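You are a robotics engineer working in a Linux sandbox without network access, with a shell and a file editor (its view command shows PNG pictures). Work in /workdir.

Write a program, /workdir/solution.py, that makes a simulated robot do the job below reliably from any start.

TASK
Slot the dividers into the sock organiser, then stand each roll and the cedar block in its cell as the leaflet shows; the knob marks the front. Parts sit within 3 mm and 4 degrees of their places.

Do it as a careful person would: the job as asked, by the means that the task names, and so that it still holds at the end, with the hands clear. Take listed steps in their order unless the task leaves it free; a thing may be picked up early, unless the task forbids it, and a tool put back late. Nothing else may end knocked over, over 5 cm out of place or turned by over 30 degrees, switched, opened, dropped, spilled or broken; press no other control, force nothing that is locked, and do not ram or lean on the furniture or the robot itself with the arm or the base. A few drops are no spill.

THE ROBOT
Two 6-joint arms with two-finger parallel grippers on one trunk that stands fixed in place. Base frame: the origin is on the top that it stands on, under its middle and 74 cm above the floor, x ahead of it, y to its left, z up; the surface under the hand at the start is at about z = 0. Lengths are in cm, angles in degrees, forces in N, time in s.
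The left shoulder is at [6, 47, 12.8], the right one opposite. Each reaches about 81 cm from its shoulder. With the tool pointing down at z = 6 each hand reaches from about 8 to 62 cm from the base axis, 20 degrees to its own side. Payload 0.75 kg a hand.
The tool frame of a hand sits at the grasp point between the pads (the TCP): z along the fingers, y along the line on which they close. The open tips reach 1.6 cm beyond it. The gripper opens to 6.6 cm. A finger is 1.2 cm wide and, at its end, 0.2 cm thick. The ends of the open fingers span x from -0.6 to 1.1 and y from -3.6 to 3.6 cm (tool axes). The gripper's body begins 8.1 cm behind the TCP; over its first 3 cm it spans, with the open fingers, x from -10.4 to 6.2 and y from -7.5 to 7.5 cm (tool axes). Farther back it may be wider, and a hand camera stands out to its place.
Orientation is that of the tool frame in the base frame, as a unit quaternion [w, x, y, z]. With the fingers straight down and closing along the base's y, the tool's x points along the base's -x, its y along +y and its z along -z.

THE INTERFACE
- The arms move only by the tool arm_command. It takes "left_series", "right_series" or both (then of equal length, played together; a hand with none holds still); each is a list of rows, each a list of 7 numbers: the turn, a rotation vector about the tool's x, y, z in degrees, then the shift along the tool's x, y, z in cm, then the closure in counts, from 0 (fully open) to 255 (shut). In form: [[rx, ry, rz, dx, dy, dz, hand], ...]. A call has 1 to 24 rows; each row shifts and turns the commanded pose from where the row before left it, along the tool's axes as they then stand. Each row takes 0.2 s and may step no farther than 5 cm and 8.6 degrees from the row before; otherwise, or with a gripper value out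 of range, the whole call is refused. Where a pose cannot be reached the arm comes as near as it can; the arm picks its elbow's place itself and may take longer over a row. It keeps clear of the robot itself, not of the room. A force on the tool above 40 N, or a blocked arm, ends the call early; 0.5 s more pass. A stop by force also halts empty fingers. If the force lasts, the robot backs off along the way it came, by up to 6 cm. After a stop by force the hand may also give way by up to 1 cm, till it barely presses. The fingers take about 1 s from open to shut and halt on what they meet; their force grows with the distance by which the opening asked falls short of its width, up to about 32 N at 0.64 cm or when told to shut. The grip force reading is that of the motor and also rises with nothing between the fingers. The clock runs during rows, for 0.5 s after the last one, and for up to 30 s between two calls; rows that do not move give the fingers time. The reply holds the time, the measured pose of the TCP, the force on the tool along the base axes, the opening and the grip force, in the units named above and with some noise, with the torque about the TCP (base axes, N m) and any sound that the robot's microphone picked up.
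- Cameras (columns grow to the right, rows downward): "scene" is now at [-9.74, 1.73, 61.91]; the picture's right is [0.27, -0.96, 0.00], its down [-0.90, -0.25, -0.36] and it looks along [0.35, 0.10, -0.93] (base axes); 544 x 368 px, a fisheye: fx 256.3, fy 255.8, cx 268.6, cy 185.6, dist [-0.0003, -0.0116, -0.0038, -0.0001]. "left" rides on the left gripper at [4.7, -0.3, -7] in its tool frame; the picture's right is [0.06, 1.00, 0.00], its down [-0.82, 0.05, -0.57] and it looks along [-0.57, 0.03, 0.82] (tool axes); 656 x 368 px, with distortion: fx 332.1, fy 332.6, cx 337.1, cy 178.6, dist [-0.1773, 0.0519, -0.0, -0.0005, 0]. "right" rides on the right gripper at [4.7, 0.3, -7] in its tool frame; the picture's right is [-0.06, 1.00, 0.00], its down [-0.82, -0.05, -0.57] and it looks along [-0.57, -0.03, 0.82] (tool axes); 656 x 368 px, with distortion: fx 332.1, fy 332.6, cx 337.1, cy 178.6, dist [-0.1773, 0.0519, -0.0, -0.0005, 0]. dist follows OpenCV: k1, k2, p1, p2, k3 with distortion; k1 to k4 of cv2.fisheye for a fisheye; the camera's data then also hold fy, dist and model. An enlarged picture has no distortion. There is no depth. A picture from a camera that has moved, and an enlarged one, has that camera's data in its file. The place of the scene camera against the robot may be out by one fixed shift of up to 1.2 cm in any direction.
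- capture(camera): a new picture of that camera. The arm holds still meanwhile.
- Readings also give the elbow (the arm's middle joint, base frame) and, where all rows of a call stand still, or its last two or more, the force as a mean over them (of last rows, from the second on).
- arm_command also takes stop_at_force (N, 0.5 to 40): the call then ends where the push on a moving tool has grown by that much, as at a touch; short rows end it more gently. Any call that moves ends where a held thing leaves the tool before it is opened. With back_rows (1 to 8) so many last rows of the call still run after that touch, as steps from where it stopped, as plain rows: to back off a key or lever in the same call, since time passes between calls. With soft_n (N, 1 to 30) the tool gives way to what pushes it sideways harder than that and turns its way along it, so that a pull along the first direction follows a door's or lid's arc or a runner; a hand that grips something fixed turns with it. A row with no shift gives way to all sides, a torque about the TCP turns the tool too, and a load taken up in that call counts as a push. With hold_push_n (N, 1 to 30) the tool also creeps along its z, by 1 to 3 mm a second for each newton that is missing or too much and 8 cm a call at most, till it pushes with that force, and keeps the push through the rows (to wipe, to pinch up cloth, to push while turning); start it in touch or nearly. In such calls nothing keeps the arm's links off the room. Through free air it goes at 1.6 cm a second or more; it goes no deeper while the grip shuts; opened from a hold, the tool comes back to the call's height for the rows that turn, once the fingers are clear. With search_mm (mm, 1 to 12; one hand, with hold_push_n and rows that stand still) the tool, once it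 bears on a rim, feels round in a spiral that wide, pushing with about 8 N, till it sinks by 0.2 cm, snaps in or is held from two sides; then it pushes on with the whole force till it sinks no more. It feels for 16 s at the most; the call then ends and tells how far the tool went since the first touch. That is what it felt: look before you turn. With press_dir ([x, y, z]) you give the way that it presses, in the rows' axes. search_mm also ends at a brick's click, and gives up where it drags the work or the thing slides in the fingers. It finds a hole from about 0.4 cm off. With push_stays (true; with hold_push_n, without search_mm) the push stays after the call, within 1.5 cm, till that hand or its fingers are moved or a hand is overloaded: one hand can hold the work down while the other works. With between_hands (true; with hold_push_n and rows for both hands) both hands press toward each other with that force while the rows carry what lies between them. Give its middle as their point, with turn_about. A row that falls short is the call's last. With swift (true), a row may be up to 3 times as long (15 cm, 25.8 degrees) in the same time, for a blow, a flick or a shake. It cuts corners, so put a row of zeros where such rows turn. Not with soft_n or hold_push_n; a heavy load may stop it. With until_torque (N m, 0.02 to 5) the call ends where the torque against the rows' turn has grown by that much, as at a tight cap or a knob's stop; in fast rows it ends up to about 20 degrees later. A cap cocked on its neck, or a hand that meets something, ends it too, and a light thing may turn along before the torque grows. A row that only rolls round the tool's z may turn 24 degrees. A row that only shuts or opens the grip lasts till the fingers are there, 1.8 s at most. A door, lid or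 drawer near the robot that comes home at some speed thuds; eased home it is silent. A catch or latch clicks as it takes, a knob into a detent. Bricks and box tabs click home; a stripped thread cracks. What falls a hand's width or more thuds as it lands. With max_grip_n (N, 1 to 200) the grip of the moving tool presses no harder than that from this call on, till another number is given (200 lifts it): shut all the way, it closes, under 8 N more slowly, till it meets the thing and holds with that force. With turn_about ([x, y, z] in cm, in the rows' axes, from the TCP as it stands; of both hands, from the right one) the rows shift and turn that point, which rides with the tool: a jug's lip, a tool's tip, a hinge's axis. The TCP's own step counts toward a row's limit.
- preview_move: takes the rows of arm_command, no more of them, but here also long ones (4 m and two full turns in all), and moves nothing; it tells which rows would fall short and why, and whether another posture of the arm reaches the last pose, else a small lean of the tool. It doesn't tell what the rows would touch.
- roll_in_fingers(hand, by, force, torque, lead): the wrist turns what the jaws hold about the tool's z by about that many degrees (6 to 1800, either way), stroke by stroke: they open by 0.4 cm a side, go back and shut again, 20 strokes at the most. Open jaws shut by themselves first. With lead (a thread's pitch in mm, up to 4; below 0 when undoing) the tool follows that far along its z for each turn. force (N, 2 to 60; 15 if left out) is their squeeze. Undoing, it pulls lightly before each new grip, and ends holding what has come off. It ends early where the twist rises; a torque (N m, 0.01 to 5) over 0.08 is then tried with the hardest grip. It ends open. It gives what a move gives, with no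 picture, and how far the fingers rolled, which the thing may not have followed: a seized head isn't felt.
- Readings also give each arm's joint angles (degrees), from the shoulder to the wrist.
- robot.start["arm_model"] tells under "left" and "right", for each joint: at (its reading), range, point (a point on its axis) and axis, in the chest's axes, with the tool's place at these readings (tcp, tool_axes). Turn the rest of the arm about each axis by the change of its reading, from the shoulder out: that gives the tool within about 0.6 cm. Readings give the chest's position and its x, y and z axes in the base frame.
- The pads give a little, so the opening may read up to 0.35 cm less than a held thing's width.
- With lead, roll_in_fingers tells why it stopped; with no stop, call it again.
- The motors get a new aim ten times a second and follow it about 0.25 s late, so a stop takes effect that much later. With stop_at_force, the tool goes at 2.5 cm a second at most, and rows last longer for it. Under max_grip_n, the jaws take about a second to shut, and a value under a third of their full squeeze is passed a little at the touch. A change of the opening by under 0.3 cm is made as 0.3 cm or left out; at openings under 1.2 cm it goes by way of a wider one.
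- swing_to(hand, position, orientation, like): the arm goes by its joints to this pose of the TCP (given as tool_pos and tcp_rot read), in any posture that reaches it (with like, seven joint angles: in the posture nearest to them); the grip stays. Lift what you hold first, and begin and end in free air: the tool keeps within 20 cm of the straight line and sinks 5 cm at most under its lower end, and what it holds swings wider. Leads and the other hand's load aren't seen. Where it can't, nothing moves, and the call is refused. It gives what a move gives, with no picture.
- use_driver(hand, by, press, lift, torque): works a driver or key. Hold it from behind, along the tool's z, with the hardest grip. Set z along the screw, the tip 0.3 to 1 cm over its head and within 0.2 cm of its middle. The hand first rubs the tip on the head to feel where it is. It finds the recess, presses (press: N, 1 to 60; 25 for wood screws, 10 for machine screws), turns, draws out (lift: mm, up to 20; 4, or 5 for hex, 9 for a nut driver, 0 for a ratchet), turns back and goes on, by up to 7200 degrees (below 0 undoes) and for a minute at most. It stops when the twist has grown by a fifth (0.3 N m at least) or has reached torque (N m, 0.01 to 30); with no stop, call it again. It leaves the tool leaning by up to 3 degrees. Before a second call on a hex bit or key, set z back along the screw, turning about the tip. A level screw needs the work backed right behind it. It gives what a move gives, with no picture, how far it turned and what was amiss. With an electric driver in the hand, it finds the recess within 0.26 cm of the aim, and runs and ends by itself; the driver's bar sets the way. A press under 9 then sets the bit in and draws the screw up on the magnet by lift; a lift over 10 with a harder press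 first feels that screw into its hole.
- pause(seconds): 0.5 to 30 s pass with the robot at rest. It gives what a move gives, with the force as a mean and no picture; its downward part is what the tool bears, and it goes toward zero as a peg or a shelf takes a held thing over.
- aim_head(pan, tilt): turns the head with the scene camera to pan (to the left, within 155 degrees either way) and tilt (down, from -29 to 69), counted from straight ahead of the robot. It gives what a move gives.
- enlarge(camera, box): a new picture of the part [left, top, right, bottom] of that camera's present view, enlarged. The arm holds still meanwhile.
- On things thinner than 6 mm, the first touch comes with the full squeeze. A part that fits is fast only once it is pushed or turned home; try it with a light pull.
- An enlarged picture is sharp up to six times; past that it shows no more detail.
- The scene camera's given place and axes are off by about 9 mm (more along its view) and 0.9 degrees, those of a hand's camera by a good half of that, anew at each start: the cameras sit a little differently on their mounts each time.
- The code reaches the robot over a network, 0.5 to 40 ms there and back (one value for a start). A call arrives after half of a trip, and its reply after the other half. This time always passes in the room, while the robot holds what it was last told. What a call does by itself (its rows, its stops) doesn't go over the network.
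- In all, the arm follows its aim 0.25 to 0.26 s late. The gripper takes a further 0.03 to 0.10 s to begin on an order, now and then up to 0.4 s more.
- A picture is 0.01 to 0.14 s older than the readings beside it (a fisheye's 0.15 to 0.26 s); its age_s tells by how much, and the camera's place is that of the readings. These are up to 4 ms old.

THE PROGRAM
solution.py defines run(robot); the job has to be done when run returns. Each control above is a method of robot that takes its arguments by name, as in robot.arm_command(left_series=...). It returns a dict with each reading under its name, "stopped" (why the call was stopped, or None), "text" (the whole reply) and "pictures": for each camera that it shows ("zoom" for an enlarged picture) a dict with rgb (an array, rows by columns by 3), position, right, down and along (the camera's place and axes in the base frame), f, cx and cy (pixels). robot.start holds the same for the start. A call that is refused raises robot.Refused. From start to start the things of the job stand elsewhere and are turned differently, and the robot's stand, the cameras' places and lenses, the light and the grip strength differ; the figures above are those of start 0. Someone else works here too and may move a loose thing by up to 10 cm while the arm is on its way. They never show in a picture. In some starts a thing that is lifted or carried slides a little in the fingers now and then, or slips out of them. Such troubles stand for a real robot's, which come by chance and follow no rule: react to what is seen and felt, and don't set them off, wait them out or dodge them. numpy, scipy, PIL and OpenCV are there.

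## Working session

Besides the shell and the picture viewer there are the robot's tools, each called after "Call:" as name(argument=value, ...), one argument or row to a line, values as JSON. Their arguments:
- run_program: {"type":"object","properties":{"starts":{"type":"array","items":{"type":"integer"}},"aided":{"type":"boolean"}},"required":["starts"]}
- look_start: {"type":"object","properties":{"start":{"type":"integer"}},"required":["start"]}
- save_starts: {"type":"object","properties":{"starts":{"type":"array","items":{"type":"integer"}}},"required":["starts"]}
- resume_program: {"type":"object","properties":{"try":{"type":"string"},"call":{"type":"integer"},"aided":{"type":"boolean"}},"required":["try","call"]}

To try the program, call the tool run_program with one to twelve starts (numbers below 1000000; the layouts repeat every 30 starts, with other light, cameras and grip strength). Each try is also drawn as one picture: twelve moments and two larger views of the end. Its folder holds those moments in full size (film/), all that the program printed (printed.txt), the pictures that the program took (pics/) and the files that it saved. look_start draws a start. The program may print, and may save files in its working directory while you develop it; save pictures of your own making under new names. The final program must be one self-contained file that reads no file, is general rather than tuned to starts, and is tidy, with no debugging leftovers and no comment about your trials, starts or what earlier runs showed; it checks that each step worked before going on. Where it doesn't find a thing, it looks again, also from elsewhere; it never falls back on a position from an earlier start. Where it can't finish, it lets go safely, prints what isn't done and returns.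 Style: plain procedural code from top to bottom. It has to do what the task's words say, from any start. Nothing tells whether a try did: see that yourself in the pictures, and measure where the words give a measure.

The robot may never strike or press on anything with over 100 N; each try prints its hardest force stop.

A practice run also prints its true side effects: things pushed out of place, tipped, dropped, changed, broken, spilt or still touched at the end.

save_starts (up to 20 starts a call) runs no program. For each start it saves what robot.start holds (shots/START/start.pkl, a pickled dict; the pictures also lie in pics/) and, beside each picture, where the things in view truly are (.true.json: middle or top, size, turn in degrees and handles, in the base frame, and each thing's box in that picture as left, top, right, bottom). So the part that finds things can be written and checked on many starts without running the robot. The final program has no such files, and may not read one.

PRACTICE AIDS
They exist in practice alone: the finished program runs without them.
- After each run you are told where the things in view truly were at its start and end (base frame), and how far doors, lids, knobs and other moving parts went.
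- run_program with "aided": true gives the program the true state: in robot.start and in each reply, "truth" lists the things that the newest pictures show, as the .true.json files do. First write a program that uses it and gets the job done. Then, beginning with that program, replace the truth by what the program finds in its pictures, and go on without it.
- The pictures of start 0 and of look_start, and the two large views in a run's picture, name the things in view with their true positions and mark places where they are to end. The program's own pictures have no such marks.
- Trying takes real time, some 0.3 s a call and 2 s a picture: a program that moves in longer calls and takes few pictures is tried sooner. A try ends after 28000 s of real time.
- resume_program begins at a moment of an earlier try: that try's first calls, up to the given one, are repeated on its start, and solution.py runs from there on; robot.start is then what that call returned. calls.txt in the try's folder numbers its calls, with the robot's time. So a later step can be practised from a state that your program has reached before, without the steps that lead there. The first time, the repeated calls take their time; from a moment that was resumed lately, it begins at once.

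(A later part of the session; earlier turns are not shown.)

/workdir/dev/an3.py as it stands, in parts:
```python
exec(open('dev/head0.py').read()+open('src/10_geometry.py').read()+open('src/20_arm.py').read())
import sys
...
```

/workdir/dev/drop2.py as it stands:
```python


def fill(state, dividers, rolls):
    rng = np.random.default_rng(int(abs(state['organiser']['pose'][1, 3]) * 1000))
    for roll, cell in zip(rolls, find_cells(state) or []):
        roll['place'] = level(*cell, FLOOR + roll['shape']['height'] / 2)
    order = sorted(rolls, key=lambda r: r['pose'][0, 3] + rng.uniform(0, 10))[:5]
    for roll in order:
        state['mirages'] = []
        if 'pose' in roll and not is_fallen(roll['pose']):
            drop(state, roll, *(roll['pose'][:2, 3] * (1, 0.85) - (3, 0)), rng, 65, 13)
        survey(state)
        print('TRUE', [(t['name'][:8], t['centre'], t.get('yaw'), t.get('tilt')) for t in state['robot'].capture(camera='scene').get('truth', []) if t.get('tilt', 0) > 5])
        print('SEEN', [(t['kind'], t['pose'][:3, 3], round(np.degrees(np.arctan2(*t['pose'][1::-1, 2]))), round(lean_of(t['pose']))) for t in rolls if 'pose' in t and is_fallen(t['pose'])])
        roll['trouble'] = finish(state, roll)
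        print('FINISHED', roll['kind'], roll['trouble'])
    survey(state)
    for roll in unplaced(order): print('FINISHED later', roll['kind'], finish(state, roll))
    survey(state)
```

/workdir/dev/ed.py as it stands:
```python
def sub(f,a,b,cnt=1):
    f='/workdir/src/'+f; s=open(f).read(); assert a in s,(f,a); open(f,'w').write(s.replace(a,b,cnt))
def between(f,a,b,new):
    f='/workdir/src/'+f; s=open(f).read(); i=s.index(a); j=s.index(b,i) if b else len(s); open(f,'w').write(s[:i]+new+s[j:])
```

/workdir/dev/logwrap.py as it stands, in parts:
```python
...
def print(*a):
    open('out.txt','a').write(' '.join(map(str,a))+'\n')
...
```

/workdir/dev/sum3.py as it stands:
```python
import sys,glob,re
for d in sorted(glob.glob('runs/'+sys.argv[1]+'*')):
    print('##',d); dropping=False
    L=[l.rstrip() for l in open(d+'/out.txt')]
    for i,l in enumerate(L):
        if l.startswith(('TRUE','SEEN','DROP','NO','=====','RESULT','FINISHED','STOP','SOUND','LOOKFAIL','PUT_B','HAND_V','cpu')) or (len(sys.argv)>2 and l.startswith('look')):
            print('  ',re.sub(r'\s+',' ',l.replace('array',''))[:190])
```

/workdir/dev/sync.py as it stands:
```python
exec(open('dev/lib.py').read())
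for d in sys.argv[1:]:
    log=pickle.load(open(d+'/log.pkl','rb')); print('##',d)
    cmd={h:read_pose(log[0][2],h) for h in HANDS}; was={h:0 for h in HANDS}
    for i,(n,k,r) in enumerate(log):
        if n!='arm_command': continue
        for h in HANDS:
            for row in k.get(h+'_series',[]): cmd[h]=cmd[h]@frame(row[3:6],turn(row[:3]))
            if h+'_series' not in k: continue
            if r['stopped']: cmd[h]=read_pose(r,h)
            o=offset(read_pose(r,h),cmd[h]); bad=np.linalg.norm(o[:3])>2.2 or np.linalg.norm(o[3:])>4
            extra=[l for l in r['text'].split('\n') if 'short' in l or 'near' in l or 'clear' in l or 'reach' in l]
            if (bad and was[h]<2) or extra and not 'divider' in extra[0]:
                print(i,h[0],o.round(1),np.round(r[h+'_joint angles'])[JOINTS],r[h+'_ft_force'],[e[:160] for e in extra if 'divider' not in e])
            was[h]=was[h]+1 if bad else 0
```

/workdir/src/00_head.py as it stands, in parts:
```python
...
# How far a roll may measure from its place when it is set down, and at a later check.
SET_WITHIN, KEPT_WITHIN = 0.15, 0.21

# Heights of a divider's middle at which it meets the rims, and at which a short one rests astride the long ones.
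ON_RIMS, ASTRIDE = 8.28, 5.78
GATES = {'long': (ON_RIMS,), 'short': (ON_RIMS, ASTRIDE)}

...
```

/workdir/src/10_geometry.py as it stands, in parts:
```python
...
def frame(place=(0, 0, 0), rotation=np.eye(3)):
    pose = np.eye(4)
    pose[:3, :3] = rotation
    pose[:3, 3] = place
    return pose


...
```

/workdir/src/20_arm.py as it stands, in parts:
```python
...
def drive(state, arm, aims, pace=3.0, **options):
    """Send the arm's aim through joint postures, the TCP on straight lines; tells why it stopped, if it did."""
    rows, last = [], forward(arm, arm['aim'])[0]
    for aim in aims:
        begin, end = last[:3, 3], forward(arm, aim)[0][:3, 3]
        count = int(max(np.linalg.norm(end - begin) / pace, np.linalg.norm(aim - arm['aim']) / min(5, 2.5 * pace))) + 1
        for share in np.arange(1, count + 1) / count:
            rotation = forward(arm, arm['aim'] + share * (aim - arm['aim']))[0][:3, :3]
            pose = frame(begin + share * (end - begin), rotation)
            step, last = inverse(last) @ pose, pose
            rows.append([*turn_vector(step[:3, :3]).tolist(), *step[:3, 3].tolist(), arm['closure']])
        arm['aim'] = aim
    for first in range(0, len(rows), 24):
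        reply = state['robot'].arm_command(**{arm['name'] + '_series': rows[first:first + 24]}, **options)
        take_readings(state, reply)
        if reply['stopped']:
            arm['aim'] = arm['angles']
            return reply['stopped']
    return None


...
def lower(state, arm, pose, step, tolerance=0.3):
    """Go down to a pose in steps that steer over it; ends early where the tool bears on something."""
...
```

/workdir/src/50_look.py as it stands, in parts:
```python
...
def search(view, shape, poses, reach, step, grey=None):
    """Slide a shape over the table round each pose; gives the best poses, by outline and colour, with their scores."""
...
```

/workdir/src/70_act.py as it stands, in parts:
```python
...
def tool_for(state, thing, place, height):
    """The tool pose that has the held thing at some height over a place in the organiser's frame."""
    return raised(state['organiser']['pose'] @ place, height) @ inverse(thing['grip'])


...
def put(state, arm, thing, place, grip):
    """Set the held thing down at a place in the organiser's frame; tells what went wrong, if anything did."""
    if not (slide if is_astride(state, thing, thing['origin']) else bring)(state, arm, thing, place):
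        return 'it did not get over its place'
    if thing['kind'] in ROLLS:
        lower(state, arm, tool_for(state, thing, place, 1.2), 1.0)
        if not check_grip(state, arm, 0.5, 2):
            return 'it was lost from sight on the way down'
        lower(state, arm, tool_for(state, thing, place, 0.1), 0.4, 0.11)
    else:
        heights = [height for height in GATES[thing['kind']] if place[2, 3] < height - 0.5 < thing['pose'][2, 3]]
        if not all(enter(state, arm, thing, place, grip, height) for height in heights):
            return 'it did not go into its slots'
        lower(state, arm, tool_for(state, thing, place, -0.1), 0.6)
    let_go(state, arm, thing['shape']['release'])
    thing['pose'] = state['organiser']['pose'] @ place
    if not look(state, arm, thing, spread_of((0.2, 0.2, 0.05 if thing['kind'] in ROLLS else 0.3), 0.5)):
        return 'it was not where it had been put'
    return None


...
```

```bash
cd /workdir && python3 dev/sync.py runs/039_start0 runs/036_start0 runs/036_start7 runs/036_start13 | cut -c1-330 | head -30; python3 - <<'EOF'
import pickle
log=pickle.load(open('/workdir/runs/039_start0/log.pkl','rb'))
for i,(n,k,r) in enumerate(log):
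    if "body" in r.get('text',''):
        print(i,[k for k in r if not k.startswith(('left','right'))]); print(r['text'][:700]); break
EOF
```

```text
## runs/039_start0
331 r [  0.4  -1.6   2.9  -1.1 -61.9  53.3] [101.   6. 117. -66.  61.  -5.] [5.1, -29.4, 4.5] ["right hand out of reach, approached as far as the arm can: row 7 (row 7: the arm would meet the robot's body; short by 0.7 cm and 5.0 degrees)"]
332 r [  0.5  -0.9   4.   -0.3 -62.   54.3] [101.   6. 116. -67.  60.  -5.] [-0.5, -33.2, 11.8] []
335 r [  0.7  -2.3   3.1  -0.7 -64.5  53.3] [101.   6. 116. -65.  59.  -6.] [2.5, -37.2, 9.4] ["right hand out of reach, approached as far as the arm can: row 2 (row 2: the arm would meet the robot's body; short by 0.8 cm and 2.0 degrees)"]
336 r [  0.7  -3.6   2.3  -1.2 -68.1  52.3] [101.   6. 116. -65.  59.  -6.] [2.9, -37.4, 9.5] ["right hand out of reach, approached as far as the arm can: row 1 (row 1: the arm would meet the robot's body; short by 1.5 cm and 3.0 degrees)"]
337 r [  0.6  -4.8   1.6  -1.9 -71.4  50.9] [101.   6. 116. -65.  59.  -6.] [3.5, -36.5, 9.8] ["right hand out of reach, approached as far as the arm can: row 1 (row 1: the arm would meet the robot's body; short by 1.5 cm and 3.0 degrees)"]
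338 r [  0.6  -6.    0.7  -2.6 -74.7  49.6] [101.   6. 116. -65.  59.  -7.] [3.2, -35.9, 8.7] ["right hand out of reach, approached as far as the arm can: row 1 (row 1: the arm would meet the robot's body; short by 1.5 cm and 3.0 degrees)"]
339 r [  0.5  -7.2  -0.2  -3.4 -78.   48. ] [101.   6. 116. -65.  59.  -7.] [3.9, -35.7, 9.9] ["right hand out of reach, approached as far as the arm can: row 1 (row 1: the arm would meet the robot's body; short by 1.5 cm and 3.0 degrees)"]
340 r [  0.3  -8.3  -1.2  -4.5 -81.3  46.3] [101.   6. 116. -65.  59.  -7.] [3.9, -35.8, 9.8] ["right hand out of reach, approached as far as the arm can: row 1 (row 1: the arm would meet the robot's body; short by 1.5 cm and 3.0 degrees)"]
341 r [  0.1  -9.4  -2.2  -5.5 -84.4  44.4] [101.   6. 116. -65.  59.  -7.] [2.5, -35.4, 9.8] ["right hand out of reach, approached as far as the arm can: row 1 (row 1: the arm would meet the robot's body; short by 1.6 cm and 3.0 degrees)"]
381 r [-0.3 -0.2 -2.2 -0.   2.4 -0.6] [ 47.  32.  64.   4.  84. -24.] [0.3, 1.7, -7.6] []
455 r [ 0.4  0.7  0.6  3.   0.2 -2.8] [ 95.  20. 106. -36.  61.  88.] [1.2, 2.1, 5.7] []
456 r [ 0.7  0.7  0.5  3.7  0.2 -3.5] [ 95.  20. 106. -36.  61.  88.] [1.2, 5.1, 6.2] []
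457 r [ 0.9  0.8  0.5  4.4 -0.  -4.4] [ 95.  20. 106. -36.  61.  88.] [3.0, -0.8, 5.4] ["right hand out of reach, approached as far as the arm can: row 1 (row 1: the arm would meet the robot's body; short by 0.3 cm and 1.0 degrees)"]
461 r [ 2.   0.9  0.4  7.  -0.8 -7.6] [ 95.  20. 106. -36.  61.  88.] [1.3, -1.0, 6.0] ["right hand out of reach, approached as far as the arm can: row 1 (row 1: the arm would meet the robot's body; short by 0.3 cm and 1.0 degrees)"]
## runs/036_start0
## runs/036_start7
## runs/036_start13
331 ['stopped', 'text', 'time_s', 'chest position', 'chest axes', 'head pan, tilt', 'truth', 'pictures']
time_s: 560.8
left_tool_pos: [33.1, 40.18, 24.51]
left_tcp_rot: [0.005, -0.012, 1.0, -0.017]
left_ft_force: [0.4, 1.0, -0.6]
left_moment: [-0.01, 0.02, -0.05]
left_gripper_width: 5.82
left_gripper_force: 0.0
left_joint angles: [12.9, -15.7, 0.0, 103.5, 1.9, 91.3, 14.2]
left_elbow: [3.7, 47.5, 43.31]
right_tool_pos: [14.1, -5.88, 14.67]
right_tcp_rot: [-0.332, 0.839, -0.281, 0.328]
right_ft_force: [5.1, -29.4, 4.5]
right_moment: [1.13, 1.21, 3.44]
right_gripper_width: 6.6
right_gripper_force: 0.0
right_joint angles: [101.1, 5.9, 0.0, 116.6, -65.9, 60.6, -5.0]
right_elbow: [4.31, -38.19, 42.01]
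right hand out of reach, approached as far as the arm can: row 7 (row 7: the arm would meet the robo
```

```bash
cd /workdir && python3 - <<'EOF'
import pickle,glob
for d in sorted(glob.glob('runs/02[2-9]*')+glob.glob('runs/03*')):
    try: log=pickle.load(open(d+'/log.pkl','rb'))
    except Exception as e: continue
    hits=[(i,[l for l in r['text'].split('\n') if 'out of reach' in l][0][55:170]) for i,(n,k,r) in enumerate(log) if 'out of reach' in r.get('text','')]
    if hits: print(d,len(hits),hits[:2])
EOF
grep -l "out of reach" runs/033*/calls.txt runs/029*/calls.txt | head; head -5 runs/033_start113/calls.txt
```

```text
runs/037_start13 1 [(115, "an: row 1 (row 1: the arm can't take that pose from this posture; short by 0.0 cm and 4.0 degrees)")]
runs/039_start0 10 [(331, "an: row 7 (row 7: the arm would meet the robot's body; short by 0.7 cm and 5.0 degrees)"), (335, "an: row 2 (row 2: the arm would meet the robot's body; short by 0.8 cm and 2.0 degrees)")]
1 1.3 s aim_head
2 6.7 s arm_command
3 8.6 s arm_command
4 10.9 s arm_command
5 10.9 s capture
```

```bash
cd /workdir && cat > /tmp/e3.py <<'EOF'
exec(open('/workdir/dev/ed.py').read())
sub('20_arm.py',"""        if reply['stopped']:
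            arm['aim'] = arm['angles']
            return reply['stopped']
""","""        if reply['stopped'] or 'out of reach' in reply['text']:
            arm['aim'] = arm['angles']
            return reply['stopped'] or 'out of reach'
""")
EOF
python3 /tmp/e3.py; cat dev/bias.py; python3 dev/bias.py 031 | tail -40
```

```text
exec(open('dev/lib.py').read())
import collections
rows=[]
for run in sys.argv[1:]:
  for d in sorted(glob.glob('runs/'+run+'_start*')):
    try: log=pickle.load(open(d+'/log.pkl','rb'))
    except Exception: continue
    try: T=next(r['truth'] for n,k,r in log[::-1] if n=='enlarge' and r.get('truth') and any(t['name']=='sock organiser' for t in r['truth']) and len(r['truth'])>13)
    except StopIteration: continue
    o=[t for t in T if t['name']=='sock organiser'][0]; O=level(*o['centre'][:2],0,o['yaw']+90)@level(1.175,0,0)
    for t in T:
        if 'roll' in t['name'] or 'cedar' in t['name']:
            p=apply(inverse(O),t['centre'])
            c=min(((x,y) for x in(-20/3,0,20/3) for y in(-10.5,-3.5,3.5,10.5)),key=lambda c:np.hypot(p[0]-c[0],p[1]-c[1]))
            e=p[:2]-c
            if np.hypot(*e)<1: rows.append((d[5:],t['name'],(round(c[0],1),c[1]),*e))
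print(len(rows))
for key in (1,2):
    g=collections.defaultdict(list)
    for r in rows: g[r[key]].append(r[3:])
    for k,v in sorted(g.items()):
        v=np.array(v); n=np.hypot(*v.T)
        print(k,len(v),'mean',v.mean(0).round(3),'sd',v.std(0).round(3),'max',n.max().round(2),'>0.2:',(n>0.2).sum())
for r in sorted(rows,key=lambda r:-np.hypot(*r[3:]))[:14]: print(r[:3],np.round(r[3:],2))
90
cedar block 10 mean [ 0.03 -0.03] sd [0.07 0.06] max 0.23 >0.2: 1
rolled tie 20 mean [ 0.08 -0.02] sd [0.07 0.07] max 0.28 >0.2: 1
sock roll 60 mean [0.03 0.01] sd [0.08 0.08] max 0.21 >0.2: 3
(-6.7, -3.5) 10 mean [ 0.03 -0.03] sd [0.07 0.06] max 0.23 >0.2: 1
(-6.7, 3.5) 10 mean [0.01 0.03] sd [0.09 0.06] max 0.15 >0.2: 0
(-6.7, 10.5) 10 mean [-0.02  0.01] sd [0.07 0.05] max 0.15 >0.2: 0
(0, -10.5) 10 mean [ 0.04 -0.02] sd [0.05 0.07] max 0.16 >0.2: 0
(0, 3.5) 10 mean [-0.03 -0.03] sd [0.08 0.1 ] max 0.21 >0.2: 1
(0, 10.5) 10 mean [0.01 0.04] sd [0.05 0.09] max 0.2 >0.2: 1
(6.7, -10.5) 10 mean [ 0.12 -0.02] sd [0.07 0.06] max 0.28 >0.2: 1
(6.7, 3.5) 10 mean [0.11 0.05] sd [0.05 0.07] max 0.21 >0.2: 1
(6.7, 10.5) 10 mean [ 0.08 -0.02] sd [0.06 0.06] max 0.19 >0.2: 0
('031_start46', 'rolled tie', (6.7, -10.5)) [0.26 0.1 ]
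('031_start48', 'cedar block', (-6.7, -3.5)) [-0.11 -0.2 ]
('031_start45', 'sock roll', (0, 3.5)) [-0.07 -0.2 ]
('031_start43', 'sock roll', (6.7, 3.5)) [0.06 0.2 ]
('031_start103', 'sock roll', (0, 10.5)) [0.03 0.2 ]
('031_start103', 'sock roll', (6.7, 3.5)) [0.16 0.1 ]
('031_start42', 'sock roll', (6.7, 10.5)) [ 0.16 -0.1 ]
('031_start46', 'sock roll', (6.7, 3.5)) [0.16 0.1 ]
('031_start47', 'rolled tie', (6.7, -10.5)) [ 0.16 -0.1 ]
('031_start50', 'sock roll', (6.7, 3.5)) [0.16 0.1 ]
('031_start50', 'sock roll', (6.7, 10.5)) [ 0.16 -0.1 ]
('031_start43', 'sock roll', (0, 3.5)) [-0.17  0.  ]
('031_start46', 'rolled tie', (0, -10.5)) [0.12 0.1 ]
('031_start44', 'sock roll', (0, 3.5)) [ 0.12 -0.1 ]
```

```bash
cd /workdir && cat > dev/bias4.py <<'EOF'
import sys,glob,re,collections,numpy as np
np.set_printoptions(precision=3,suppress=True)
g=collections.defaultdict(list)
vec=lambda s:np.array(s.split(),float)
for run in sys.argv[1:]:
  for d in sorted(glob.glob('runs/'+run+'_start*')):
    L=open(d+'/out.txt').read().split('\n'); looks=[]; final={}
    for l in L:
        m=re.search(r'(\w+) est \[(.*?)\] lean ([\d.]+) err \[(.*?)\]',l)
        if l.startswith('====='): looks=[]; ti=re.search(r'ti(-?\d+)',l)
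        if not m or m[1] in('long','short'): continue
        est,err=vec(m[2]),vec(m[4])
        if l.startswith('look'): looks.append((est,err))
        row=round(est[0]/6.667); col=round((est[1]-3.5)/7)*7+3.5
        if abs(row)>1 or abs(est[1])>12: continue
        if l.startswith('RESULT') and 'True' in l and len(looks)>=4:
            p=np.array([row*20/3,col])
            g[row,'1 held est-place'].append(looks[-2][0][:2]-p); g[row,'2 held err'].append(looks[-2][1][:2])
            g[row,'3 set est-place'].append(est[:2]-p); g[row,'4 set err'].append(err[:2]); g[row,'5 true-place'].append(est[:2]-err[:2]-p); g[row,'0 tilt'].append((int(ti[1]),0))
        if l.startswith('  rate'): final[row,col]=err[:2]
    for (row,col),e in final.items(): g[row,'6 survey err'].append(e)
for k,v in sorted(g.items()): v=np.array(v); print(k,len(v),v.mean(0),v.std(0))
EOF
python3 dev/bias4.py 031 028
```

```text
(-1, '0 tilt') 42 [-1.667  0.   ] [7.533 0.   ]
(-1, '1 held est-place') 42 [-0.028 -0.035] [0.053 0.072]
(-1, '2 held err') 42 [-0.027 -0.002] [0.044 0.046]
(-1, '3 set est-place') 42 [ 0.028 -0.003] [0.056 0.048]
(-1, '4 set err') 42 [ 0.01  -0.001] [0.048 0.044]
(-1, '5 true-place') 42 [ 0.017 -0.002] [0.078 0.064]
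(-1, '6 survey err') 42 [ 0.031 -0.009] [0.039 0.034]
(0, '0 tilt') 43 [5. 0.] [9.883 0.   ]
(0, '1 held est-place') 43 [-0.017 -0.006] [0.079 0.075]
(0, '2 held err') 43 [-0.009  0.004] [0.069 0.058]
(0, '3 set est-place') 43 [ 0.027 -0.007] [0.068 0.065]
(0, '4 set err') 43 [0.011 0.004] [0.048 0.048]
(0, '5 true-place') 43 [ 0.016 -0.012] [0.084 0.089]
(0, '6 survey err') 44 [-0.05  -0.125] [0.19  0.565]
(1, '0 tilt') 42 [12.143  0.   ] [11.294  0.   ]
(1, '1 held est-place') 42 [-0.014 -0.017] [0.079 0.09 ]
(1, '2 held err') 42 [-0.064 -0.003] [0.047 0.058]
(1, '3 set est-place') 42 [ 0.062 -0.01 ] [0.063 0.067]
(1, '4 set err') 42 [-0.033 -0.003] [0.044 0.044]
(1, '5 true-place') 42 [ 0.095 -0.007] [0.07  0.077]
(1, '6 survey err') 44 [ 0.044 -0.155] [0.421 0.754]
```

```bash
cd /workdir && cat > /tmp/e4.py <<'EOF'
exec(open('/workdir/dev/ed.py').read())
sub('00_head.py',"""SET_WITHIN, KEPT_WITHIN = 0.15, 0.21
""","""SET_WITHIN, KEPT_WITHIN = 0.15, 0.21

# How far a roll settles toward the back as it is let go.
SETTLING = 0.05
""")
sub('70_act.py',"""        lower(state, arm, tool_for(state, thing, place, 1.2), 1.0)
""","""        aim = frame((-SETTLING, 0, 0)) @ place
        lower(state, arm, tool_for(state, thing, aim, 1.2), 1.0)
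""")
sub('70_act.py',"tool_for(state, thing, place, 0.1), 0.4, 0.11)","tool_for(state, thing, aim, 0.1), 0.4, 0.11)")
EOF
python3 /tmp/e4.py; ./build.sh dev/logwrap.py dev/hooks.py dev/drop.py dev/drop2.py
```

```text
(no output)
```

Call:
run_program(
  starts=[0,22,5,13],
  aided=true,
)

```text
start 0: the program ran to its end; ended at 1073 s after 707 calls; force stops 0; side effects: none; picture: runs/040_start0/film.png
truly, at the start (base frame, cm): sock organiser middle [31.5, 2.0, 4.4], turned -90.0 degrees; long divider middle [37.8, 33.8, 2.9], turned -90.0 degrees; long divider middle [33.8, 33.8, 2.9], turned -90.0 degrees; short divider middle [29.8, 33.8, 2.9], turned -90.0 degrees; short divider middle [25.8, 33.9, 2.9], turned -90.0 degrees; short divider middle [21.8, 33.9, 2.9], turned -90.0 degrees; sock roll middle [30.5, -37.2, 4.0], turned -90.0 degrees; sock roll middle [38.7, -20.8, 4.0], turned -90.0 degrees; sock roll middle [22.3, -29.0, 4.0], turned -90.0 degrees; sock roll middle [38.7, -37.2, 4.0], turned -90.0 degrees; sock roll middle [38.7, -29.0, 4.0], turned -90.0 degrees; sock roll middle [22.3, -37.2, 4.0], turned -90.0 degrees; rolled tie middle [30.5, -20.8, 4.2], turned -90.0 degrees; rolled tie middle [22.3, -20.8, 4.2], turned -90.0 degrees; cedar block middle [30.5, -29.0, 3.9], turned -90.0 degrees; sock tray middle [30.5, -29.0, 0.6], turned -90.0 degrees
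truly, at the end (base frame, cm): sock organiser middle [31.5, 2.1, 4.4], turned -90.0 degrees; long divider middle [37.8, 33.8, 2.9], turned -90.0 degrees; long divider middle [33.8, 33.8, 2.9], turned -90.0 degrees; short divider middle [29.8, 33.8, 2.9], turned -90.0 degrees; short divider middle [25.8, 33.9, 2.9], turned -90.0 degrees; short divider middle [21.8, 33.9, 2.9], turned -90.0 degrees; sock roll middle [39.5, 5.6, 4.4], turned -154.0 degrees; sock roll middle [38.7, -20.8, 4.0], turned -90.0 degrees; sock roll middle [23.4, -28.4, 2.9], turned -142.0 degrees; sock roll middle [38.9, -37.3, 4.0], turned -88.0 degrees; sock roll middle [38.7, -29.0, 4.0], turned -90.0 degrees; sock roll middle [26.1, 5.6, 4.4], turned -41.0 degrees; rolled tie middle [30.5, -20.8, 4.2], turned -90.0 degrees; rolled tie middle [32.7, -8.4, 4.6], turned -129.0 degrees; cedar block middle [26.0, -1.5, 4.3], turned -176.0 degrees; socket bar switch middle [48.9, 29.8, 8.1], turned to -6.0 degrees (shut -6.0, open 6.0)
truly, parts that move: socket bar switch turns from -6 (shut) to 6 (open) degrees: -6 at the start, -6 to -6 on the way, -6 at the end

start 22: the program ran to its end; ended at 913 s after 658 calls; force stops 0; side effects: none; picture: runs/040_start22/film.png
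truly, at the start (base frame, cm): sock organiser middle [36.5, 2.0, 4.4], turned -90.0 degrees; long divider middle [44.6, 33.9, 2.9], turned -90.0 degrees; long divider middle [40.6, 33.9, 2.9], turned -90.0 degrees; short divider middle [36.6, 33.9, 2.9], turned -90.0 degrees; short divider middle [32.6, 33.9, 2.9], turned -90.0 degrees; short divider middle [28.6, 34.0, 2.9], turned -90.0 degrees; sock roll middle [35.5, -37.2, 4.0], turned -90.0 degrees; sock roll middle [43.7, -20.8, 4.0], turned -90.0 degrees; sock roll middle [27.3, -29.0, 4.0], turned -90.0 degrees; sock roll middle [43.7, -37.2, 4.0], turned -90.0 degrees; sock roll middle [43.7, -29.0, 4.0], turned -90.0 degrees; sock roll middle [27.3, -37.2, 4.0], turned -90.0 degrees; rolled tie middle [35.5, -20.8, 4.2], turned -90.0 degrees; rolled tie middle [27.3, -20.8, 4.2], turned -90.0 degrees; cedar block middle [35.5, -29.0, 3.9], turned -90.0 degrees; sock tray middle [35.5, -29.0, 0.6], turned -90.0 degrees
truly, at the end (base frame, cm): sock organiser middle [36.5, 2.0, 4.4], turned -90.0 degrees; long divider middle [44.6, 33.9, 2.9], turned -90.0 degrees; long divider middle [40.6, 33.9, 2.9], turned -90.0 degrees; short divider middle [36.6, 33.9, 2.9], turned -90.0 degrees; short divider middle [32.6, 33.9, 2.9], turned -90.0 degrees; short divider middle [28.6, 34.0, 2.9], turned -90.0 degrees; sock roll middle [44.3, 12.5, 4.4], turned 100.0 degrees; sock roll middle [43.7, -20.8, 4.0], turned -90.0 degrees; sock roll middle [37.7, 12.6, 4.4], turned -32.0 degrees; sock roll middle [43.7, -37.2, 4.0], turned -90.0 degrees; sock roll middle [43.7, -29.0, 4.0], turned -90.0 degrees; sock roll middle [30.9, 5.5, 4.4], turned -164.0 degrees; rolled tie middle [44.4, -8.5, 4.6], turned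 101.0 degrees; rolled tie middle [37.6, -8.5, 4.6], turned 51.0 degrees; cedar block middle [35.6, -28.9, 3.9], turned -90.0 degrees; divider tray middle [36.6, 33.9, 1.0], turned -90.0 degrees
truly, parts that move: socket bar switch turns from -6 (shut) to 6 (open) degrees: -6 at the start, -6 to -6 on the way, -6 at the end

start 5: the program ran to its end; ended at 913 s after 664 calls; force stops 0; side effects: none; picture: runs/040_start5/film.png
truly, at the start (base frame, cm): sock organiser middle [36.5, 2.0, 4.4], turned -90.0 degrees; long divider middle [43.0, 35.0, 2.9], turned -90.0 degrees; long divider middle [39.0, 35.0, 2.9], turned -90.0 degrees; short divider middle [35.0, 35.0, 2.9], turned -90.0 degrees; short divider middle [31.0, 35.0, 2.9], turned -90.0 degrees; short divider middle [27.0, 35.0, 2.9], turned -90.0 degrees; sock roll middle [35.5, -37.2, 4.0], turned -90.0 degrees; sock roll middle [43.7, -20.8, 4.0], turned -90.0 degrees; sock roll middle [27.3, -29.0, 4.0], turned -90.0 degrees; sock roll middle [43.7, -37.2, 4.0], turned -90.0 degrees; sock roll middle [43.7, -29.0, 4.0], turned -90.0 degrees; sock roll middle [27.3, -37.2, 4.0], turned -90.0 degrees; rolled tie middle [35.5, -20.8, 4.2], turned -90.0 degrees; rolled tie middle [27.3, -20.8, 4.2], turned -90.0 degrees; cedar block middle [35.5, -29.0, 3.9], turned -90.0 degrees; sock tray middle [35.5, -29.0, 0.6], turned -90.0 degrees
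truly, at the end (base frame, cm): sock organiser middle [36.5, 2.0, 4.4], turned -90.0 degrees; long divider middle [43.0, 35.0, 2.9], turned -90.0 degrees; long divider middle [39.0, 35.0, 2.9], turned -90.0 degrees; short divider middle [35.0, 35.0, 2.9], turned -90.0 degrees; short divider middle [31.0, 35.0, 2.9], turned -90.0 degrees; short divider middle [27.0, 35.0, 2.9], turned -90.0 degrees; sock roll middle [44.3, 5.5, 4.4], turned -72.0 degrees; sock roll middle [43.8, -20.8, 4.0], turned -90.0 degrees; sock roll middle [37.7, 12.5, 4.4], turned -101.0 degrees; sock roll middle [43.7, -37.2, 4.0], turned -90.0 degrees; sock roll middle [43.7, -29.0, 4.0], turned -90.0 degrees; sock roll middle [31.1, 5.5, 4.4], turned 80.0 degrees; rolled tie middle [35.5, -20.7, 4.2], turned -90.0 degrees; rolled tie middle [37.7, -8.4, 4.6], turned -119.0 degrees; cedar block middle [31.0, -1.4, 4.3], turned -103.0 degrees; divider tray middle [35.0, 35.0, 1.0], turned -90.0 degrees
truly, parts that move: socket bar switch turns from -6 (shut) to 6 (open) degrees: -6 at the start, -6 to -6 on the way, -6 at the end

start 13: the program ran to its end; ended at 694 s after 480 calls; force stops 0; side effects: none; picture: runs/040_start13/film.png
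truly, at the start (base frame, cm): sock organiser middle [36.5, 2.0, 4.4], turned -90.0 degrees; long divider middle [43.0, 35.0, 2.9], turned -90.0 degrees; long divider middle [39.0, 35.0, 2.9], turned -90.0 degrees; short divider middle [35.0, 35.0, 2.9], turned -90.0 degrees; short divider middle [31.0, 35.0, 2.9], turned -90.0 degrees; short divider middle [27.0, 35.0, 2.9], turned -90.0 degrees; sock roll middle [35.5, -37.2, 4.0], turned -90.0 degrees; sock roll middle [43.7, -20.8, 4.0], turned -90.0 degrees; sock roll middle [27.3, -29.0, 4.0], turned -90.0 degrees; sock roll middle [43.7, -37.2, 4.0], turned -90.0 degrees; sock roll middle [43.7, -29.0, 4.0], turned -90.0 degrees; sock roll middle [27.3, -37.2, 4.0], turned -90.0 degrees; rolled tie middle [35.5, -20.8, 4.2], turned -90.0 degrees; rolled tie middle [27.3, -20.8, 4.2], turned -90.0 degrees; cedar block middle [35.5, -29.0, 3.9], turned -90.0 degrees; sock tray middle [35.5, -29.0, 0.6], turned -90.0 degrees
truly, at the end (base frame, cm): sock organiser middle [36.5, 2.0, 4.4], turned -90.0 degrees; long divider middle [43.0, 35.0, 2.9], turned -90.0 degrees; long divider middle [39.0, 35.0, 2.9], turned -90.0 degrees; short divider middle [35.0, 35.0, 2.9], turned -90.0 degrees; short divider middle [31.0, 35.0, 2.9], turned -90.0 degrees; short divider middle [27.0, 35.0, 2.9], turned -90.0 degrees; sock roll middle [44.3, 12.6, 4.4], turned 35.0 degrees; sock roll middle [43.7, -20.8, 4.0], turned -90.0 degrees; sock roll middle [37.7, 12.5, 4.4], turned -82.0 degrees; sock roll middle [43.7, -37.2, 4.0], turned -90.0 degrees; sock roll middle [44.2, -29.2, 4.0], turned -89.0 degrees; sock roll middle [31.0, 5.5, 4.4], turned -178.0 degrees; rolled tie middle [35.5, -20.8, 4.2], turned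 -90.0 degrees; rolled tie middle [37.7, -8.6, 4.6], turned -101.0 degrees; cedar block middle [38.7, -25.5, 2.7], turned -87.0 degrees; divider tray middle [35.0, 35.0, 1.0], turned -90.0 degrees
truly, parts that move: socket bar switch turns from -6 (shut) to 6 (open) degrees: -6 at the start, -6 to -6 on the way, -6 at the end
```

```bash
cd /workdir && python3 dev/sum3.py 040 | grep -v "^   DROP" | cut -c1-140 | sed 's/ est \[.*\] lean/ lean/'
```

```text
## runs/040_start0
   TRUE [('sock rol', [15.6, -36.7, 3.2], 2.0, 104)]
   SEEN [('yellow', ([ 15.46, -36.81, 3.36]), 162, 105)]
   ===== 52 yellow r c1.9 al0.5 ti50 yaw20>76 [ 15. -37.]>[13. 24.]
   RESULT 60 the fingers missed it False yellow lean 76.0 err [-0.25 -0.42 0.11] tilt 104
   ===== 67 yellow r c1.7 al0.5 ti50 yaw19>76 [ 16. -36.]>[13. 24.]
   RESULT 76 the fingers missed it False yellow lean 75.8 err [ 0.81 -1.43 0.22] tilt 102
   ===== 83 yellow None
   RESULT 83 no hand can reach it False yellow lean 109.6 err [0.33 0.12 0.23] tilt 102
   FINISHED yellow no hand can reach it
   TRUE [('sock rol', [14.9, -34.7, 3.1], -72.0, 102), ('rolled t', [17.8, -14.7, 3.1], 163.0, 101)]
   SEEN [('yellow', ([ 15.13, -34.76, 3.45]), -15, 107), ('purple', ([ 17.26, -14.87, 3.23]), 160, 105)]
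   ===== 110 purple r c7.5 al0.5 ti65 yaw29>1 [ 17. -15.]>[ 13. -13.]
   RESULT 115 it lay otherwise than it had seemed False purple lean 91.0 err [ 0.04 -0. -0.25] tilt 101
   ===== 123 purple r c7.5 al0.5 ti65 yaw29>1 [ 17. -15.]>[ 13. -13.]
   RESULT 128 it lay otherwise than it had seemed False purple lean 90.7 err [-0.01 0.02 -0.2 ] tilt 101
   ===== 136 purple r c7.8 al0.5 ti65 yaw28>1 [ 17. -15.]>[ 13. -13.]
   RESULT 141 it lay otherwise than it had seemed False purple lean 91.9 err [-0. 0.02 -0.19] tilt 101
   ===== 149 purple r c7.6 al0.5 ti65 yaw29>1 [ 17. -15.]>[ 13. -13.]
   RESULT 154 it lay otherwise than it had seemed False purple lean 88.4 err [-0.04 0.01 -0.17] tilt 101
   ===== 162 purple r c7.9 al0.5 ti65 yaw28>1 [ 17. -15.]>[ 13. -13.]
   RESULT 167 it lay otherwise than it had seemed False purple lean 90.3 err [-0.01 -0.02 -0.2 ] tilt 101
   ===== 175 purple r c7.7 al0.5 ti65 yaw30>1 [ 17. -15.]>[ 13. -13.]
   RESULT 180 it lay otherwise than it had seemed False purple lean 91.8 err [-0.04 -0. -0.13] tilt 101
   ===== 188 purple r c7.8 al0.5 ti65 yaw30>1 [ 17. -15.]>[ 13. -13.]
   LOOKFAIL 206 purple lean 0.2 err [0.06 0.14 0.09] tilt 8 sup 0.23 slid [0. 0. 0.]
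   LOOKFAIL 208 purple lean 0.2 err [0.06 0.14 0.09] tilt 8 sup 0.29 slid [0. 0. 0.]
   LOOKFAIL 213 purple lean 0.2 err [ 0.15 0.08 -0.01] tilt 8 sup 0.20 slid [0. 0. 0.]
   LOOKFAIL 215 purple lean 0.2 err [ 0.15 0.18 -0.01] tilt 8 sup 0.24 slid [0. 0. 0.]
   PUT_BACK 217
   RESULT 228 it did not get over its place False purple lean 108.4 err [-0.13 -0.04 0.04] tilt 101
   ===== 236 purple r c2.8 al0.5 ti75 yaw-11>0 [ 17. -15.]>[ 13. -20.]
   LOOKFAIL 251 purple lean 90.2 err [-0.05 -0.05 0.2 ] tilt 86 sup 0.32 slid [0. 0. 0.]
   RESULT 274 None False purple lean 90.3 err [ 0.05 -0.04 0.2 ] tilt 90
   FINISHED purple it did not come to rest in its place
   TRUE [('sock rol', [23.5, -28.3, 3.0], -141.0, 90), ('sock rol', [14.9, -34.7, 3.1], -72.0, 102), ('rolled t', [13.3, -19.8, 2.6], 179.0,
   SEEN [('yellow', ([ 15.15, -34.77, 3.45]), -15, 107), ('purple', ([ 12.98, -19.95, 2.69]), 88, 96)]
   ===== 299 black r c8.7 al0.0 ti-5 yaw90>106 [ 34. -33.]>[13. -4.]
   LOOKFAIL 303 black lean 0.0 err [ 3.04 -4.1 0.1 ] tilt 0 sup 0.13
   RESULT 303 it was not where it had been None no pose
   ===== 310 black r c7.7 al0.5 ti90 yaw-45>90 [ 23. -28.]>[ 13. -13.]
   RESULT 315 it lay otherwise than it had seemed False black lean 90.0 err [ 0.01 0.14 -0.37] tilt 90
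   ===== 323 black r c7.8 al0.5 ti90 yaw-48>90 [ 23. -28.]>[ 13. -13.]
   RESULT 328 it lay otherwise than it had seemed False black lean 89.4 err [-0.02 0.14 -0.36] tilt 90
   ===== 336 black r c7.9 al0.5 ti90 yaw-51>90 [ 23. -28.]>[ 13. -13.]
   RESULT 341 it lay otherwise than it had seemed False black lean 88.9 err [-0.02 0.16 -0.39] tilt 90
   ===== 349 black r c7.9 al-0.5 ti-55 yaw42>-59 [ 23. -28.]>[ 13. -13.]
   LOOKFAIL 354 black lean 89.0 err [-0.24 0.19 -0.21] tilt 90 sup 0.46
   RESULT 354 it was not where it had been None no pose
   ===== 362 black None
   RESULT 362 no hand can reach it None black lean 108.2 err [-0.84 4.73 -0.82] tilt 0
   FINISHED black no hand can reach it
   TRUE [('sock rol', [23.4, -28.4, 2.9], -141.0, 90), ('sock rol', [14.9, -34.7, 3.1], -72.0, 102), ('rolled t', [13.3, -19.8, 2.6], 179.0,
   SEEN [('black', ([ 29.22, -16.12, 3.41]), -3, 108), ('yellow', ([ 15.11, -34.75, 3.46]), -15, 107), ('purple', ([ 12.97, -19.95, 2.7 ]), 
   ===== 387 cedar r c1.9 al0.0 ti0 yaw45>16 [ 31. -27.]>[25. -2.]
   LOOKFAIL 391 cedar lean 0.0 err [0.01 3.11 0. ] tilt 0 sup 0.01
   RESULT 391 it was not where it had been None no pose
   ===== 398 cedar r c1.6 al0.0 ti0 yaw45>16 [ 31. -30.]>[25. -2.]
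   RESULT 426 None True cedar lean 0.1 err [-0.01 0.09 -0.03] tilt 0
   FINISHED cedar None
   TRUE [('sock rol', [33.1, -35.0, 2.9], -124.0, 90), ('sock rol', [23.4, -28.4, 2.9], -141.0, 90), ('sock rol', [14.9, -34.7, 3.1], -72.0,
   SEEN [('white', ([ 32.93, -34.81, 2.97]), 148, 91), ('black', ([ 29.22, -16.12, 3.43]), -3, 108), ('yellow', ([ 15.13, -34.77, 3.45]), -1
   ===== 453 white r c6.8 al-0.5 ti-50 yaw148>-59 [ 33. -35.]>[ 13. -13.]
   RESULT 483 None False white lean 0.2 err [-0.01 0.08 0.06] tilt 180
   ===== 483 white l c3.7 al0.0 ti20 yaw-74>-44 [ 13. -13.]>[39. 6.]
   RESULT 513 None True white lean 0.1 err [-0.09 0.07 -0. ] tilt 180
   FINISHED white None
   ===== 520 yellow r c6.3 al0.5 ti60 yaw174>31 [ 15. -35.]>[ 13. -13.]
   RESULT 524 it lay otherwise than it had seemed False yellow lean 76.5 err [-0. 0.1 0.12] tilt 102
   ===== 531 yellow r c5.9 al0.5 ti45 yaw-23>31 [ 15. -35.]>[ 13. -13.]
   RESULT 563 None False yellow lean 0.2 err [0.16 0.09 0.01] tilt 180
   ===== 563 yellow r c3.0 al0.0 ti10 yaw61>16 [ 13. -13.]>[25. 5.]
   RESULT 596 None True yellow lean 0.1 err [-0.03 0.05 -0.02] tilt 180
   FINISHED later yellow None
   ===== 596 purple r c2.2 al-0.5 ti-75 yaw88>-27 [ 13. -20.]>[ 13. -13.]
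   RESULT 601 it lay otherwise than it had seemed False purple lean 89.6 err [0.05 0.31 0.12] tilt 90
   ===== 608 purple l c2.3 al-0.5 ti-55 yaw115>-104 [ 13. -20.]>[13. 24.]
   RESULT 642 None False purple lean 0.1 err [0.07 0.04 0.01] tilt 0
   ===== 642 purple l c8.0 al0.0 ti-10 yaw-74>-74 [13. 24.]>[13. 2.]
   RESULT 670 None False purple lean 0.3 err [0.06 0.09 0.01] tilt 0
   ===== 670 purple r c0.7 al0.0 ti0 yaw91>76 [13. 2.]>[32. -8.]
   RESULT 701 None True purple lean 0.1 err [-0.07 -0.01 -0.03] tilt 0
   FINISHED later purple None
   ===== 701 black None
   RESULT 701 no hand can reach it None black lean 107.7 err [-0.84 4.73 -0.77] tilt 0
   FINISHED later black no hand can reach it
   cpu 260 wall 821
## runs/040_start13
   TRUE [('rolled t', [19.5, -11.1, 2.6], 64.0, 90)]
   SEEN [('purple', ([ 18.78, -10.15, 2.61]), 154, 88)]
   ===== 52 purple r c2.8 al0.5 ti60 yaw71>61 [ 19. -10.]>[17. 25.]
   RESULT 84 None False purple lean 0.0 err [ 0.28 -0.05 -0.01] tilt 0
   ===== 84 purple l c7.6 al0.0 ti-5 yaw-59>-74 [17. 25.]>[18. 3.]
   RESULT 116 None False purple lean 0.2 err [ 0.01 -0.01 0.01] tilt 0
   ===== 116 purple r c0.8 al0.0 ti0 yaw76>61 [18. 3.]>[37. -7.]
   RESULT 149 None True purple lean 0.2 err [-0.07 0.03 -0.01] tilt 0
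   FINISHED purple None
   TRUE [('sock rol', [13.0, -33.8, 2.5], 172.0, 90)]
   SEEN [('yellow', ([ 12.55, -32.77, 2.8 ]), 84, 88)]
   ===== 174 yellow r c1.5 al0.5 ti50 yaw86>76 [ 13. -33.]>[17. 25.]
   RESULT 208 None False yellow lean 0.0 err [ 0.07 0.01 -0.01] tilt 180
   ===== 208 yellow l c1.2 al0.0 ti-5 yaw-44>-14 [17. 25.]>[30. 7.]
   RESULT 238 None True yellow lean 0.2 err [-0.05 0.01 -0. ] tilt 180
   FINISHED yellow None
   TRUE [('sock rol', [17.7, -20.0, 2.6], -108.0, 90), ('sock rol', [31.0, 5.5, 4.4], -178.0, 180)]
   SEEN [('black', ([ 16.76, -18.55, 3.43]), 165, 103)]
   ===== 265 black r c1.9 al0.5 ti55 yaw36>61 [ 17. -19.]>[17. 25.]
   RESULT 300 None False black lean 0.0 err [-0.02 -0.1 -0. ] tilt 180
   ===== 300 black l c0.9 al0.0 ti-5 yaw-59>-59 [18. 25.]>[37. 14.]
   RESULT 330 None False black lean 0.2 err [-0. -0.02 -0.04] tilt 180
   ===== 330 black l c1.0 al0.0 ti0 yaw-74>-74 [36. 14.]>[37. 14.]
   RESULT 358 None True black lean 0.2 err [-0.1 0. -0.03] tilt 180
   FINISHED black None
   TRUE [('sock rol', [37.7, 12.5, 4.4], -82.0, 180), ('sock rol', [31.0, 5.5, 4.4], -178.0, 180), ('cedar bl', [38.7, -25.5, 2.7], -87.0, 9
   SEEN [('cedar', ([ 38.2 , -24.28, 2.71]), 4, 91)]
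   ===== 383 cedar None
   RESULT 383 no hand can reach it None cedar lean 91.0 err [-0.01 0.01 0.01] tilt 90
   FINISHED cedar no hand can reach it
   TRUE [('sock rol', [37.7, 12.5, 4.4], -82.0, 180), ('sock rol', [31.0, 5.5, 4.4], -178.0, 180), ('cedar bl', [38.7, -25.5, 2.7], -87.0, 9
   SEEN [('cedar', ([ 38.2 , -24.27, 2.71]), 4, 91)]
   ===== 407 white r c8.5 al0.0 ti0 yaw30>76 [ 34. -33.]>[18. -3.]
   RESULT 435 None False white lean 0.2 err [ 0. -0.01 0.02] tilt 0
   ===== 435 white l c2.0 al0.0 ti5 yaw-59>1 [18. -3.]>[43. 14.]
   RESULT 468 None True white lean 0.0 err [-0.04 -0.02 0.01] tilt 0
   FINISHED white None
   ===== 475 cedar None
   RESULT 475 no hand can reach it None cedar lean 90.6 err [-0.01 0.02 0.02] tilt 90
   FINISHED later cedar no hand can reach it
   cpu 120 wall 482
## runs/040_start22
   TRUE [('sock rol', [21.6, -26.3, 3.4], -95.0, 109)]
   SEEN [('black', ([ 19.31, -25.19, 3.47]), 167, 112)]
   ===== 55 black r c3.6 al0.5 ti55 yaw21>59 [ 19. -25.]>[17. 25.]
   RESULT 90 None False black lean 0.0 err [-0.05 0.02 -0.01] tilt 180
   ===== 90 black l c0.9 al0.0 ti-5 yaw-76>-76 [17. 25.]>[36. 13.]
   RESULT 122 None True black lean 0.1 err [-0.11 -0.04 -0.04] tilt 180
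   FINISHED black None
   TRUE [('sock rol', [37.7, 12.6, 4.4], -32.0, 180), ('rolled t', [11.8, -13.9, 2.6], 144.0, 90)]
   SEEN [('purple', ([ 9.75, -13.09, 2.76]), 53, 90)]
   ===== 149 purple l c2.0 al-0.5 ti-55 yaw36>-106 [ 10. -13.]>[17. 25.]
   RESULT 180 None False purple lean 0.1 err [-0.04 -0.09 -0.1 ] tilt 179
   ===== 180 purple l c7.6 al0.0 ti-5 yaw-61>-76 [17. 25.]>[17. 3.]
   RESULT 209 None False purple lean 0.3 err [ 0.05 -0. 0.02] tilt 180
   ===== 209 purple r c0.9 al0.0 ti0 yaw59>44 [17. 3.]>[36. -8.]
   RESULT 249 None False purple lean 0.1 err [ 0.02 -0.01 -0.03] tilt 180
   ===== 249 purple r c0.9 al0.0 ti0 yaw74>74 [36. -8.]>[36. -8.]
   RESULT 279 None True purple lean 0.1 err [ 0.01 -0. -0.03] tilt 180
   FINISHED purple None
   TRUE [('sock rol', [37.7, 12.6, 4.4], -32.0, 180), ('sock rol', [18.6, -39.5, 2.5], 58.0, 90), ('rolled t', [37.6, -8.5, 4.6], 51.0, 180)
   SEEN [('yellow', ([ 16.16, -38.53, 2.86]), 147, 89)]
   ===== 305 yellow r c1.7 al0.5 ti50 yaw148>74 [ 16. -39.]>[17. 25.]
   RESULT 338 None False yellow lean 0.0 err [-0.03 -0.03 0.01] tilt 180
   ===== 338 yellow l c1.3 al0.0 ti-5 yaw-61>-16 [17. 25.]>[29. 6.]
   RESULT 369 None True yellow lean 0.2 err [ 0.01 -0.06 0. ] tilt 180
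   FINISHED yellow None
   TRUE [('sock rol', [37.7, 12.6, 4.4], -32.0, 180), ('sock rol', [30.9, 5.5, 4.4], -164.0, 180), ('rolled t', [38.5, -21.5, 3.0], -161.0, 
   SEEN [('red', ([ 36.55, -21.02, 2.69]), 108, 90)]
   ===== 396 red r c5.2 al0.5 ti75 yaw-125>0 [ 37. -21.]>[ 17. -12.]
   RESULT 426 None False red lean 89.4 err [ 0. -0.23 0.21] tilt 90
   ===== 426 red l c2.1 al-0.5 ti-55 yaw-95>-106 [ 17. -12.]>[17. 25.]
   RESULT 461 None False red lean 0.1 err [-0.04 -0.11 0.03] tilt 180
   ===== 461 red l c8.5 al0.0 ti-5 yaw-61>-76 [17. 25.]>[17. 3.]
   RESULT 490 None False red lean 0.5 err [ 0.01 -0.03 0.04] tilt 179
   ===== 490 red r c1.7 al0.0 ti5 yaw59>-1 [17. 3.]>[42. -8.]
   RESULT 523 None True red lean 0.1 err [-0.03 0.05 -0.02] tilt 180
   FINISHED red None
   TRUE [('sock rol', [25.3, -38.0, 3.3], -11.0, 82), ('sock rol', [37.7, 12.6, 4.4], -32.0, 180), ('sock rol', [30.9, 5.5, 4.4], -164.0, 18
   SEEN [('white', ([ 22.98, -37.31, 3.43]), 72, 102)]
   ===== 549 white r c2.3 al0.5 ti50 yaw-54>74 [ 23. -37.]>[17. 25.]
   RESULT 560 the fingers missed it False white lean 79.7 err [-2.39 0.55 0.13] tilt 82
   ===== 568 white r c2.3 al0.5 ti50 yaw-55>74 [ 25. -38.]>[17. 25.]
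   RESULT 613 None False white lean 0.0 err [-0.05 -0.03 0. ] tilt 0
   ===== 613 white l c2.3 al0.0 ti-5 yaw-76>-91 [17. 25.]>[43. 13.]
   RESULT 645 None True white lean 0.1 err [-0.01 -0.06 0. ] tilt 0
   FINISHED white None
   cpu 137 wall 613
## runs/040_start5
   TRUE [('sock rol', [23.6, -31.6, 3.8], -108.0, 71)]
   SEEN [('yellow', ([ 23.32, -30.19, 3.43]), 156, 73)]
   ===== 53 yellow r c3.4 al-0.5 ti-55 yaw23>105 [ 23. -30.]>[ 18. -18.]
   RESULT 87 None False yellow lean 0.1 err [ 0.15 -0.11 0.01] tilt 0
   ===== 87 yellow r c7.8 al0.0 ti0 yaw60>75 [ 18. -19.]>[18. 4.]
   RESULT 118 None False yellow lean 0.2 err [ 0.08 0.02 -0. ] tilt 0
   ===== 118 yellow l c1.2 al0.0 ti0 yaw-60>-15 [18. 4.]>[30. 7.]
   RESULT 150 None True yellow lean 0.1 err [-0.03 -0. -0. ] tilt 0
   FINISHED yellow None
   TRUE [('rolled t', [20.1, -31.5, 3.1], -116.0, 102)]
   SEEN [('purple', ([ 19.53, -29.84, 3.29]), 173, 106)]
   ===== 178 purple r c3.0 al0.5 ti55 yaw31>60 [ 20. -30.]>[18. 26.]
   STOP 189 stopped in row 6 (right hand): the held thing left the tool; the commanded pose is now the measured one
   PUT_BACK 190
   RESULT 192 it did not get over its place None no pose
   ===== 199 purple r c7.7 al0.5 ti90 yaw90>0 [ 29. -32.]>[ 18. -18.]
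   RESULT 230 None False purple lean 91.7 err [ 0.03 -0.35 0.11] tilt 90
   ===== 230 purple l c1.0 al-0.5 ti-55 yaw174>-105 [ 18. -19.]>[18. 26.]
   STOP 244 stopped in row 5 (left hand): the held thing left the tool; the commanded pose is now the measured one
   PUT_BACK 245
   RESULT 247 it did not get over its place None no pose
   ===== 255 purple r c3.2 al0.5 ti65 yaw-11>45 [ 18. -13.]>[18. 26.]
   LOOKFAIL 286 purple lean 0.0 err [ 0.17 -0.1 0. ] tilt 180 sup 0.22
   RESULT 286 it was not where it had been put False purple lean 0.0 err [ 0.17 -0.1 0. ] tilt 180
   HAND_VIEW 292
   HAND_VIEW 295
   HAND_VIEW 300
   ===== 303 purple l c7.6 al0.0 ti-5 yaw-60>-75 [18. 26.]>[18. 4.]
   RESULT 332 None False purple lean 0.2 err [ 0. -0.01 0.02] tilt 180
   ===== 332 purple r c0.8 al0.0 ti0 yaw75>60 [18. 4.]>[37. -7.]
   RESULT 365 None True purple lean 0.2 err [-0.05 -0.02 -0.01] tilt 180
   FINISHED purple None
   TRUE [('sock rol', [23.7, -23.9, 3.7], -101.0, 73), ('rolled t', [37.7, -8.4, 4.6], -119.0, 180)]
   SEEN [('black', ([ 23.13, -21.86, 3.44]), 163, 74)]
   ===== 390 black r c2.9 al-0.5 ti-55 yaw28>-45 [ 23. -22.]>[ 18. -18.]
   RESULT 424 None False black lean 0.2 err [ 0.05 -0.08 -0.04] tilt 0
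   ===== 424 black r c7.4 al0.0 ti0 yaw60>75 [ 18. -18.]>[18. 4.]
   RESULT 455 None False black lean 0.1 err [ 0.12 -0.05 -0.01] tilt 0
   ===== 455 black l c0.8 al0.0 ti0 yaw-75>-60 [18. 4.]>[37. 14.]
   RESULT 485 None True black lean 0.2 err [-0.03 -0.08 -0.02] tilt 0
   FINISHED black None
   LOOKFAIL 490 cedar lean 0.0 err [ 0.06 -0.01 3.3 ] tilt 0 sup 0.01
   TRUE [('rolled t', [37.7, -8.4, 4.6], -119.0, 180)]
   SEEN []
   ===== 498 cedar r c1.4 al0.0 ti0 yaw30>15 [ 29. -24.]>[30. 0.]
   RESULT 529 None False cedar lean 0.0 err [ 0.05 0.01 -0.03] tilt 0
   ===== 529 cedar r c2.7 al0.0 ti5 yaw15>15 [30. 0.]>[30. 0.]
   RESULT 558 None True cedar lean 0.0 err [-0.02 -0.01 -0.02] tilt 0
   FINISHED cedar None
   TRUE [('rolled t', [37.7, -8.4, 4.6], -119.0, 180)]
   SEEN []
   ===== 583 white r c9.0 al0.0 ti30 yaw60>60 [ 34. -32.]>[44. 7.]
   RESULT 618 None False white lean 0.3 err [ 0.05 0.03 -0.03] tilt 0
   ===== 618 white l c2.7 al0.0 ti15 yaw-30>-30 [44. 7.]>[44. 7.]
   RESULT 651 None True white lean 0.1 err [-0.04 -0.04 -0.01] tilt 0
   FINISHED white None
   cpu 155 wall 630
```

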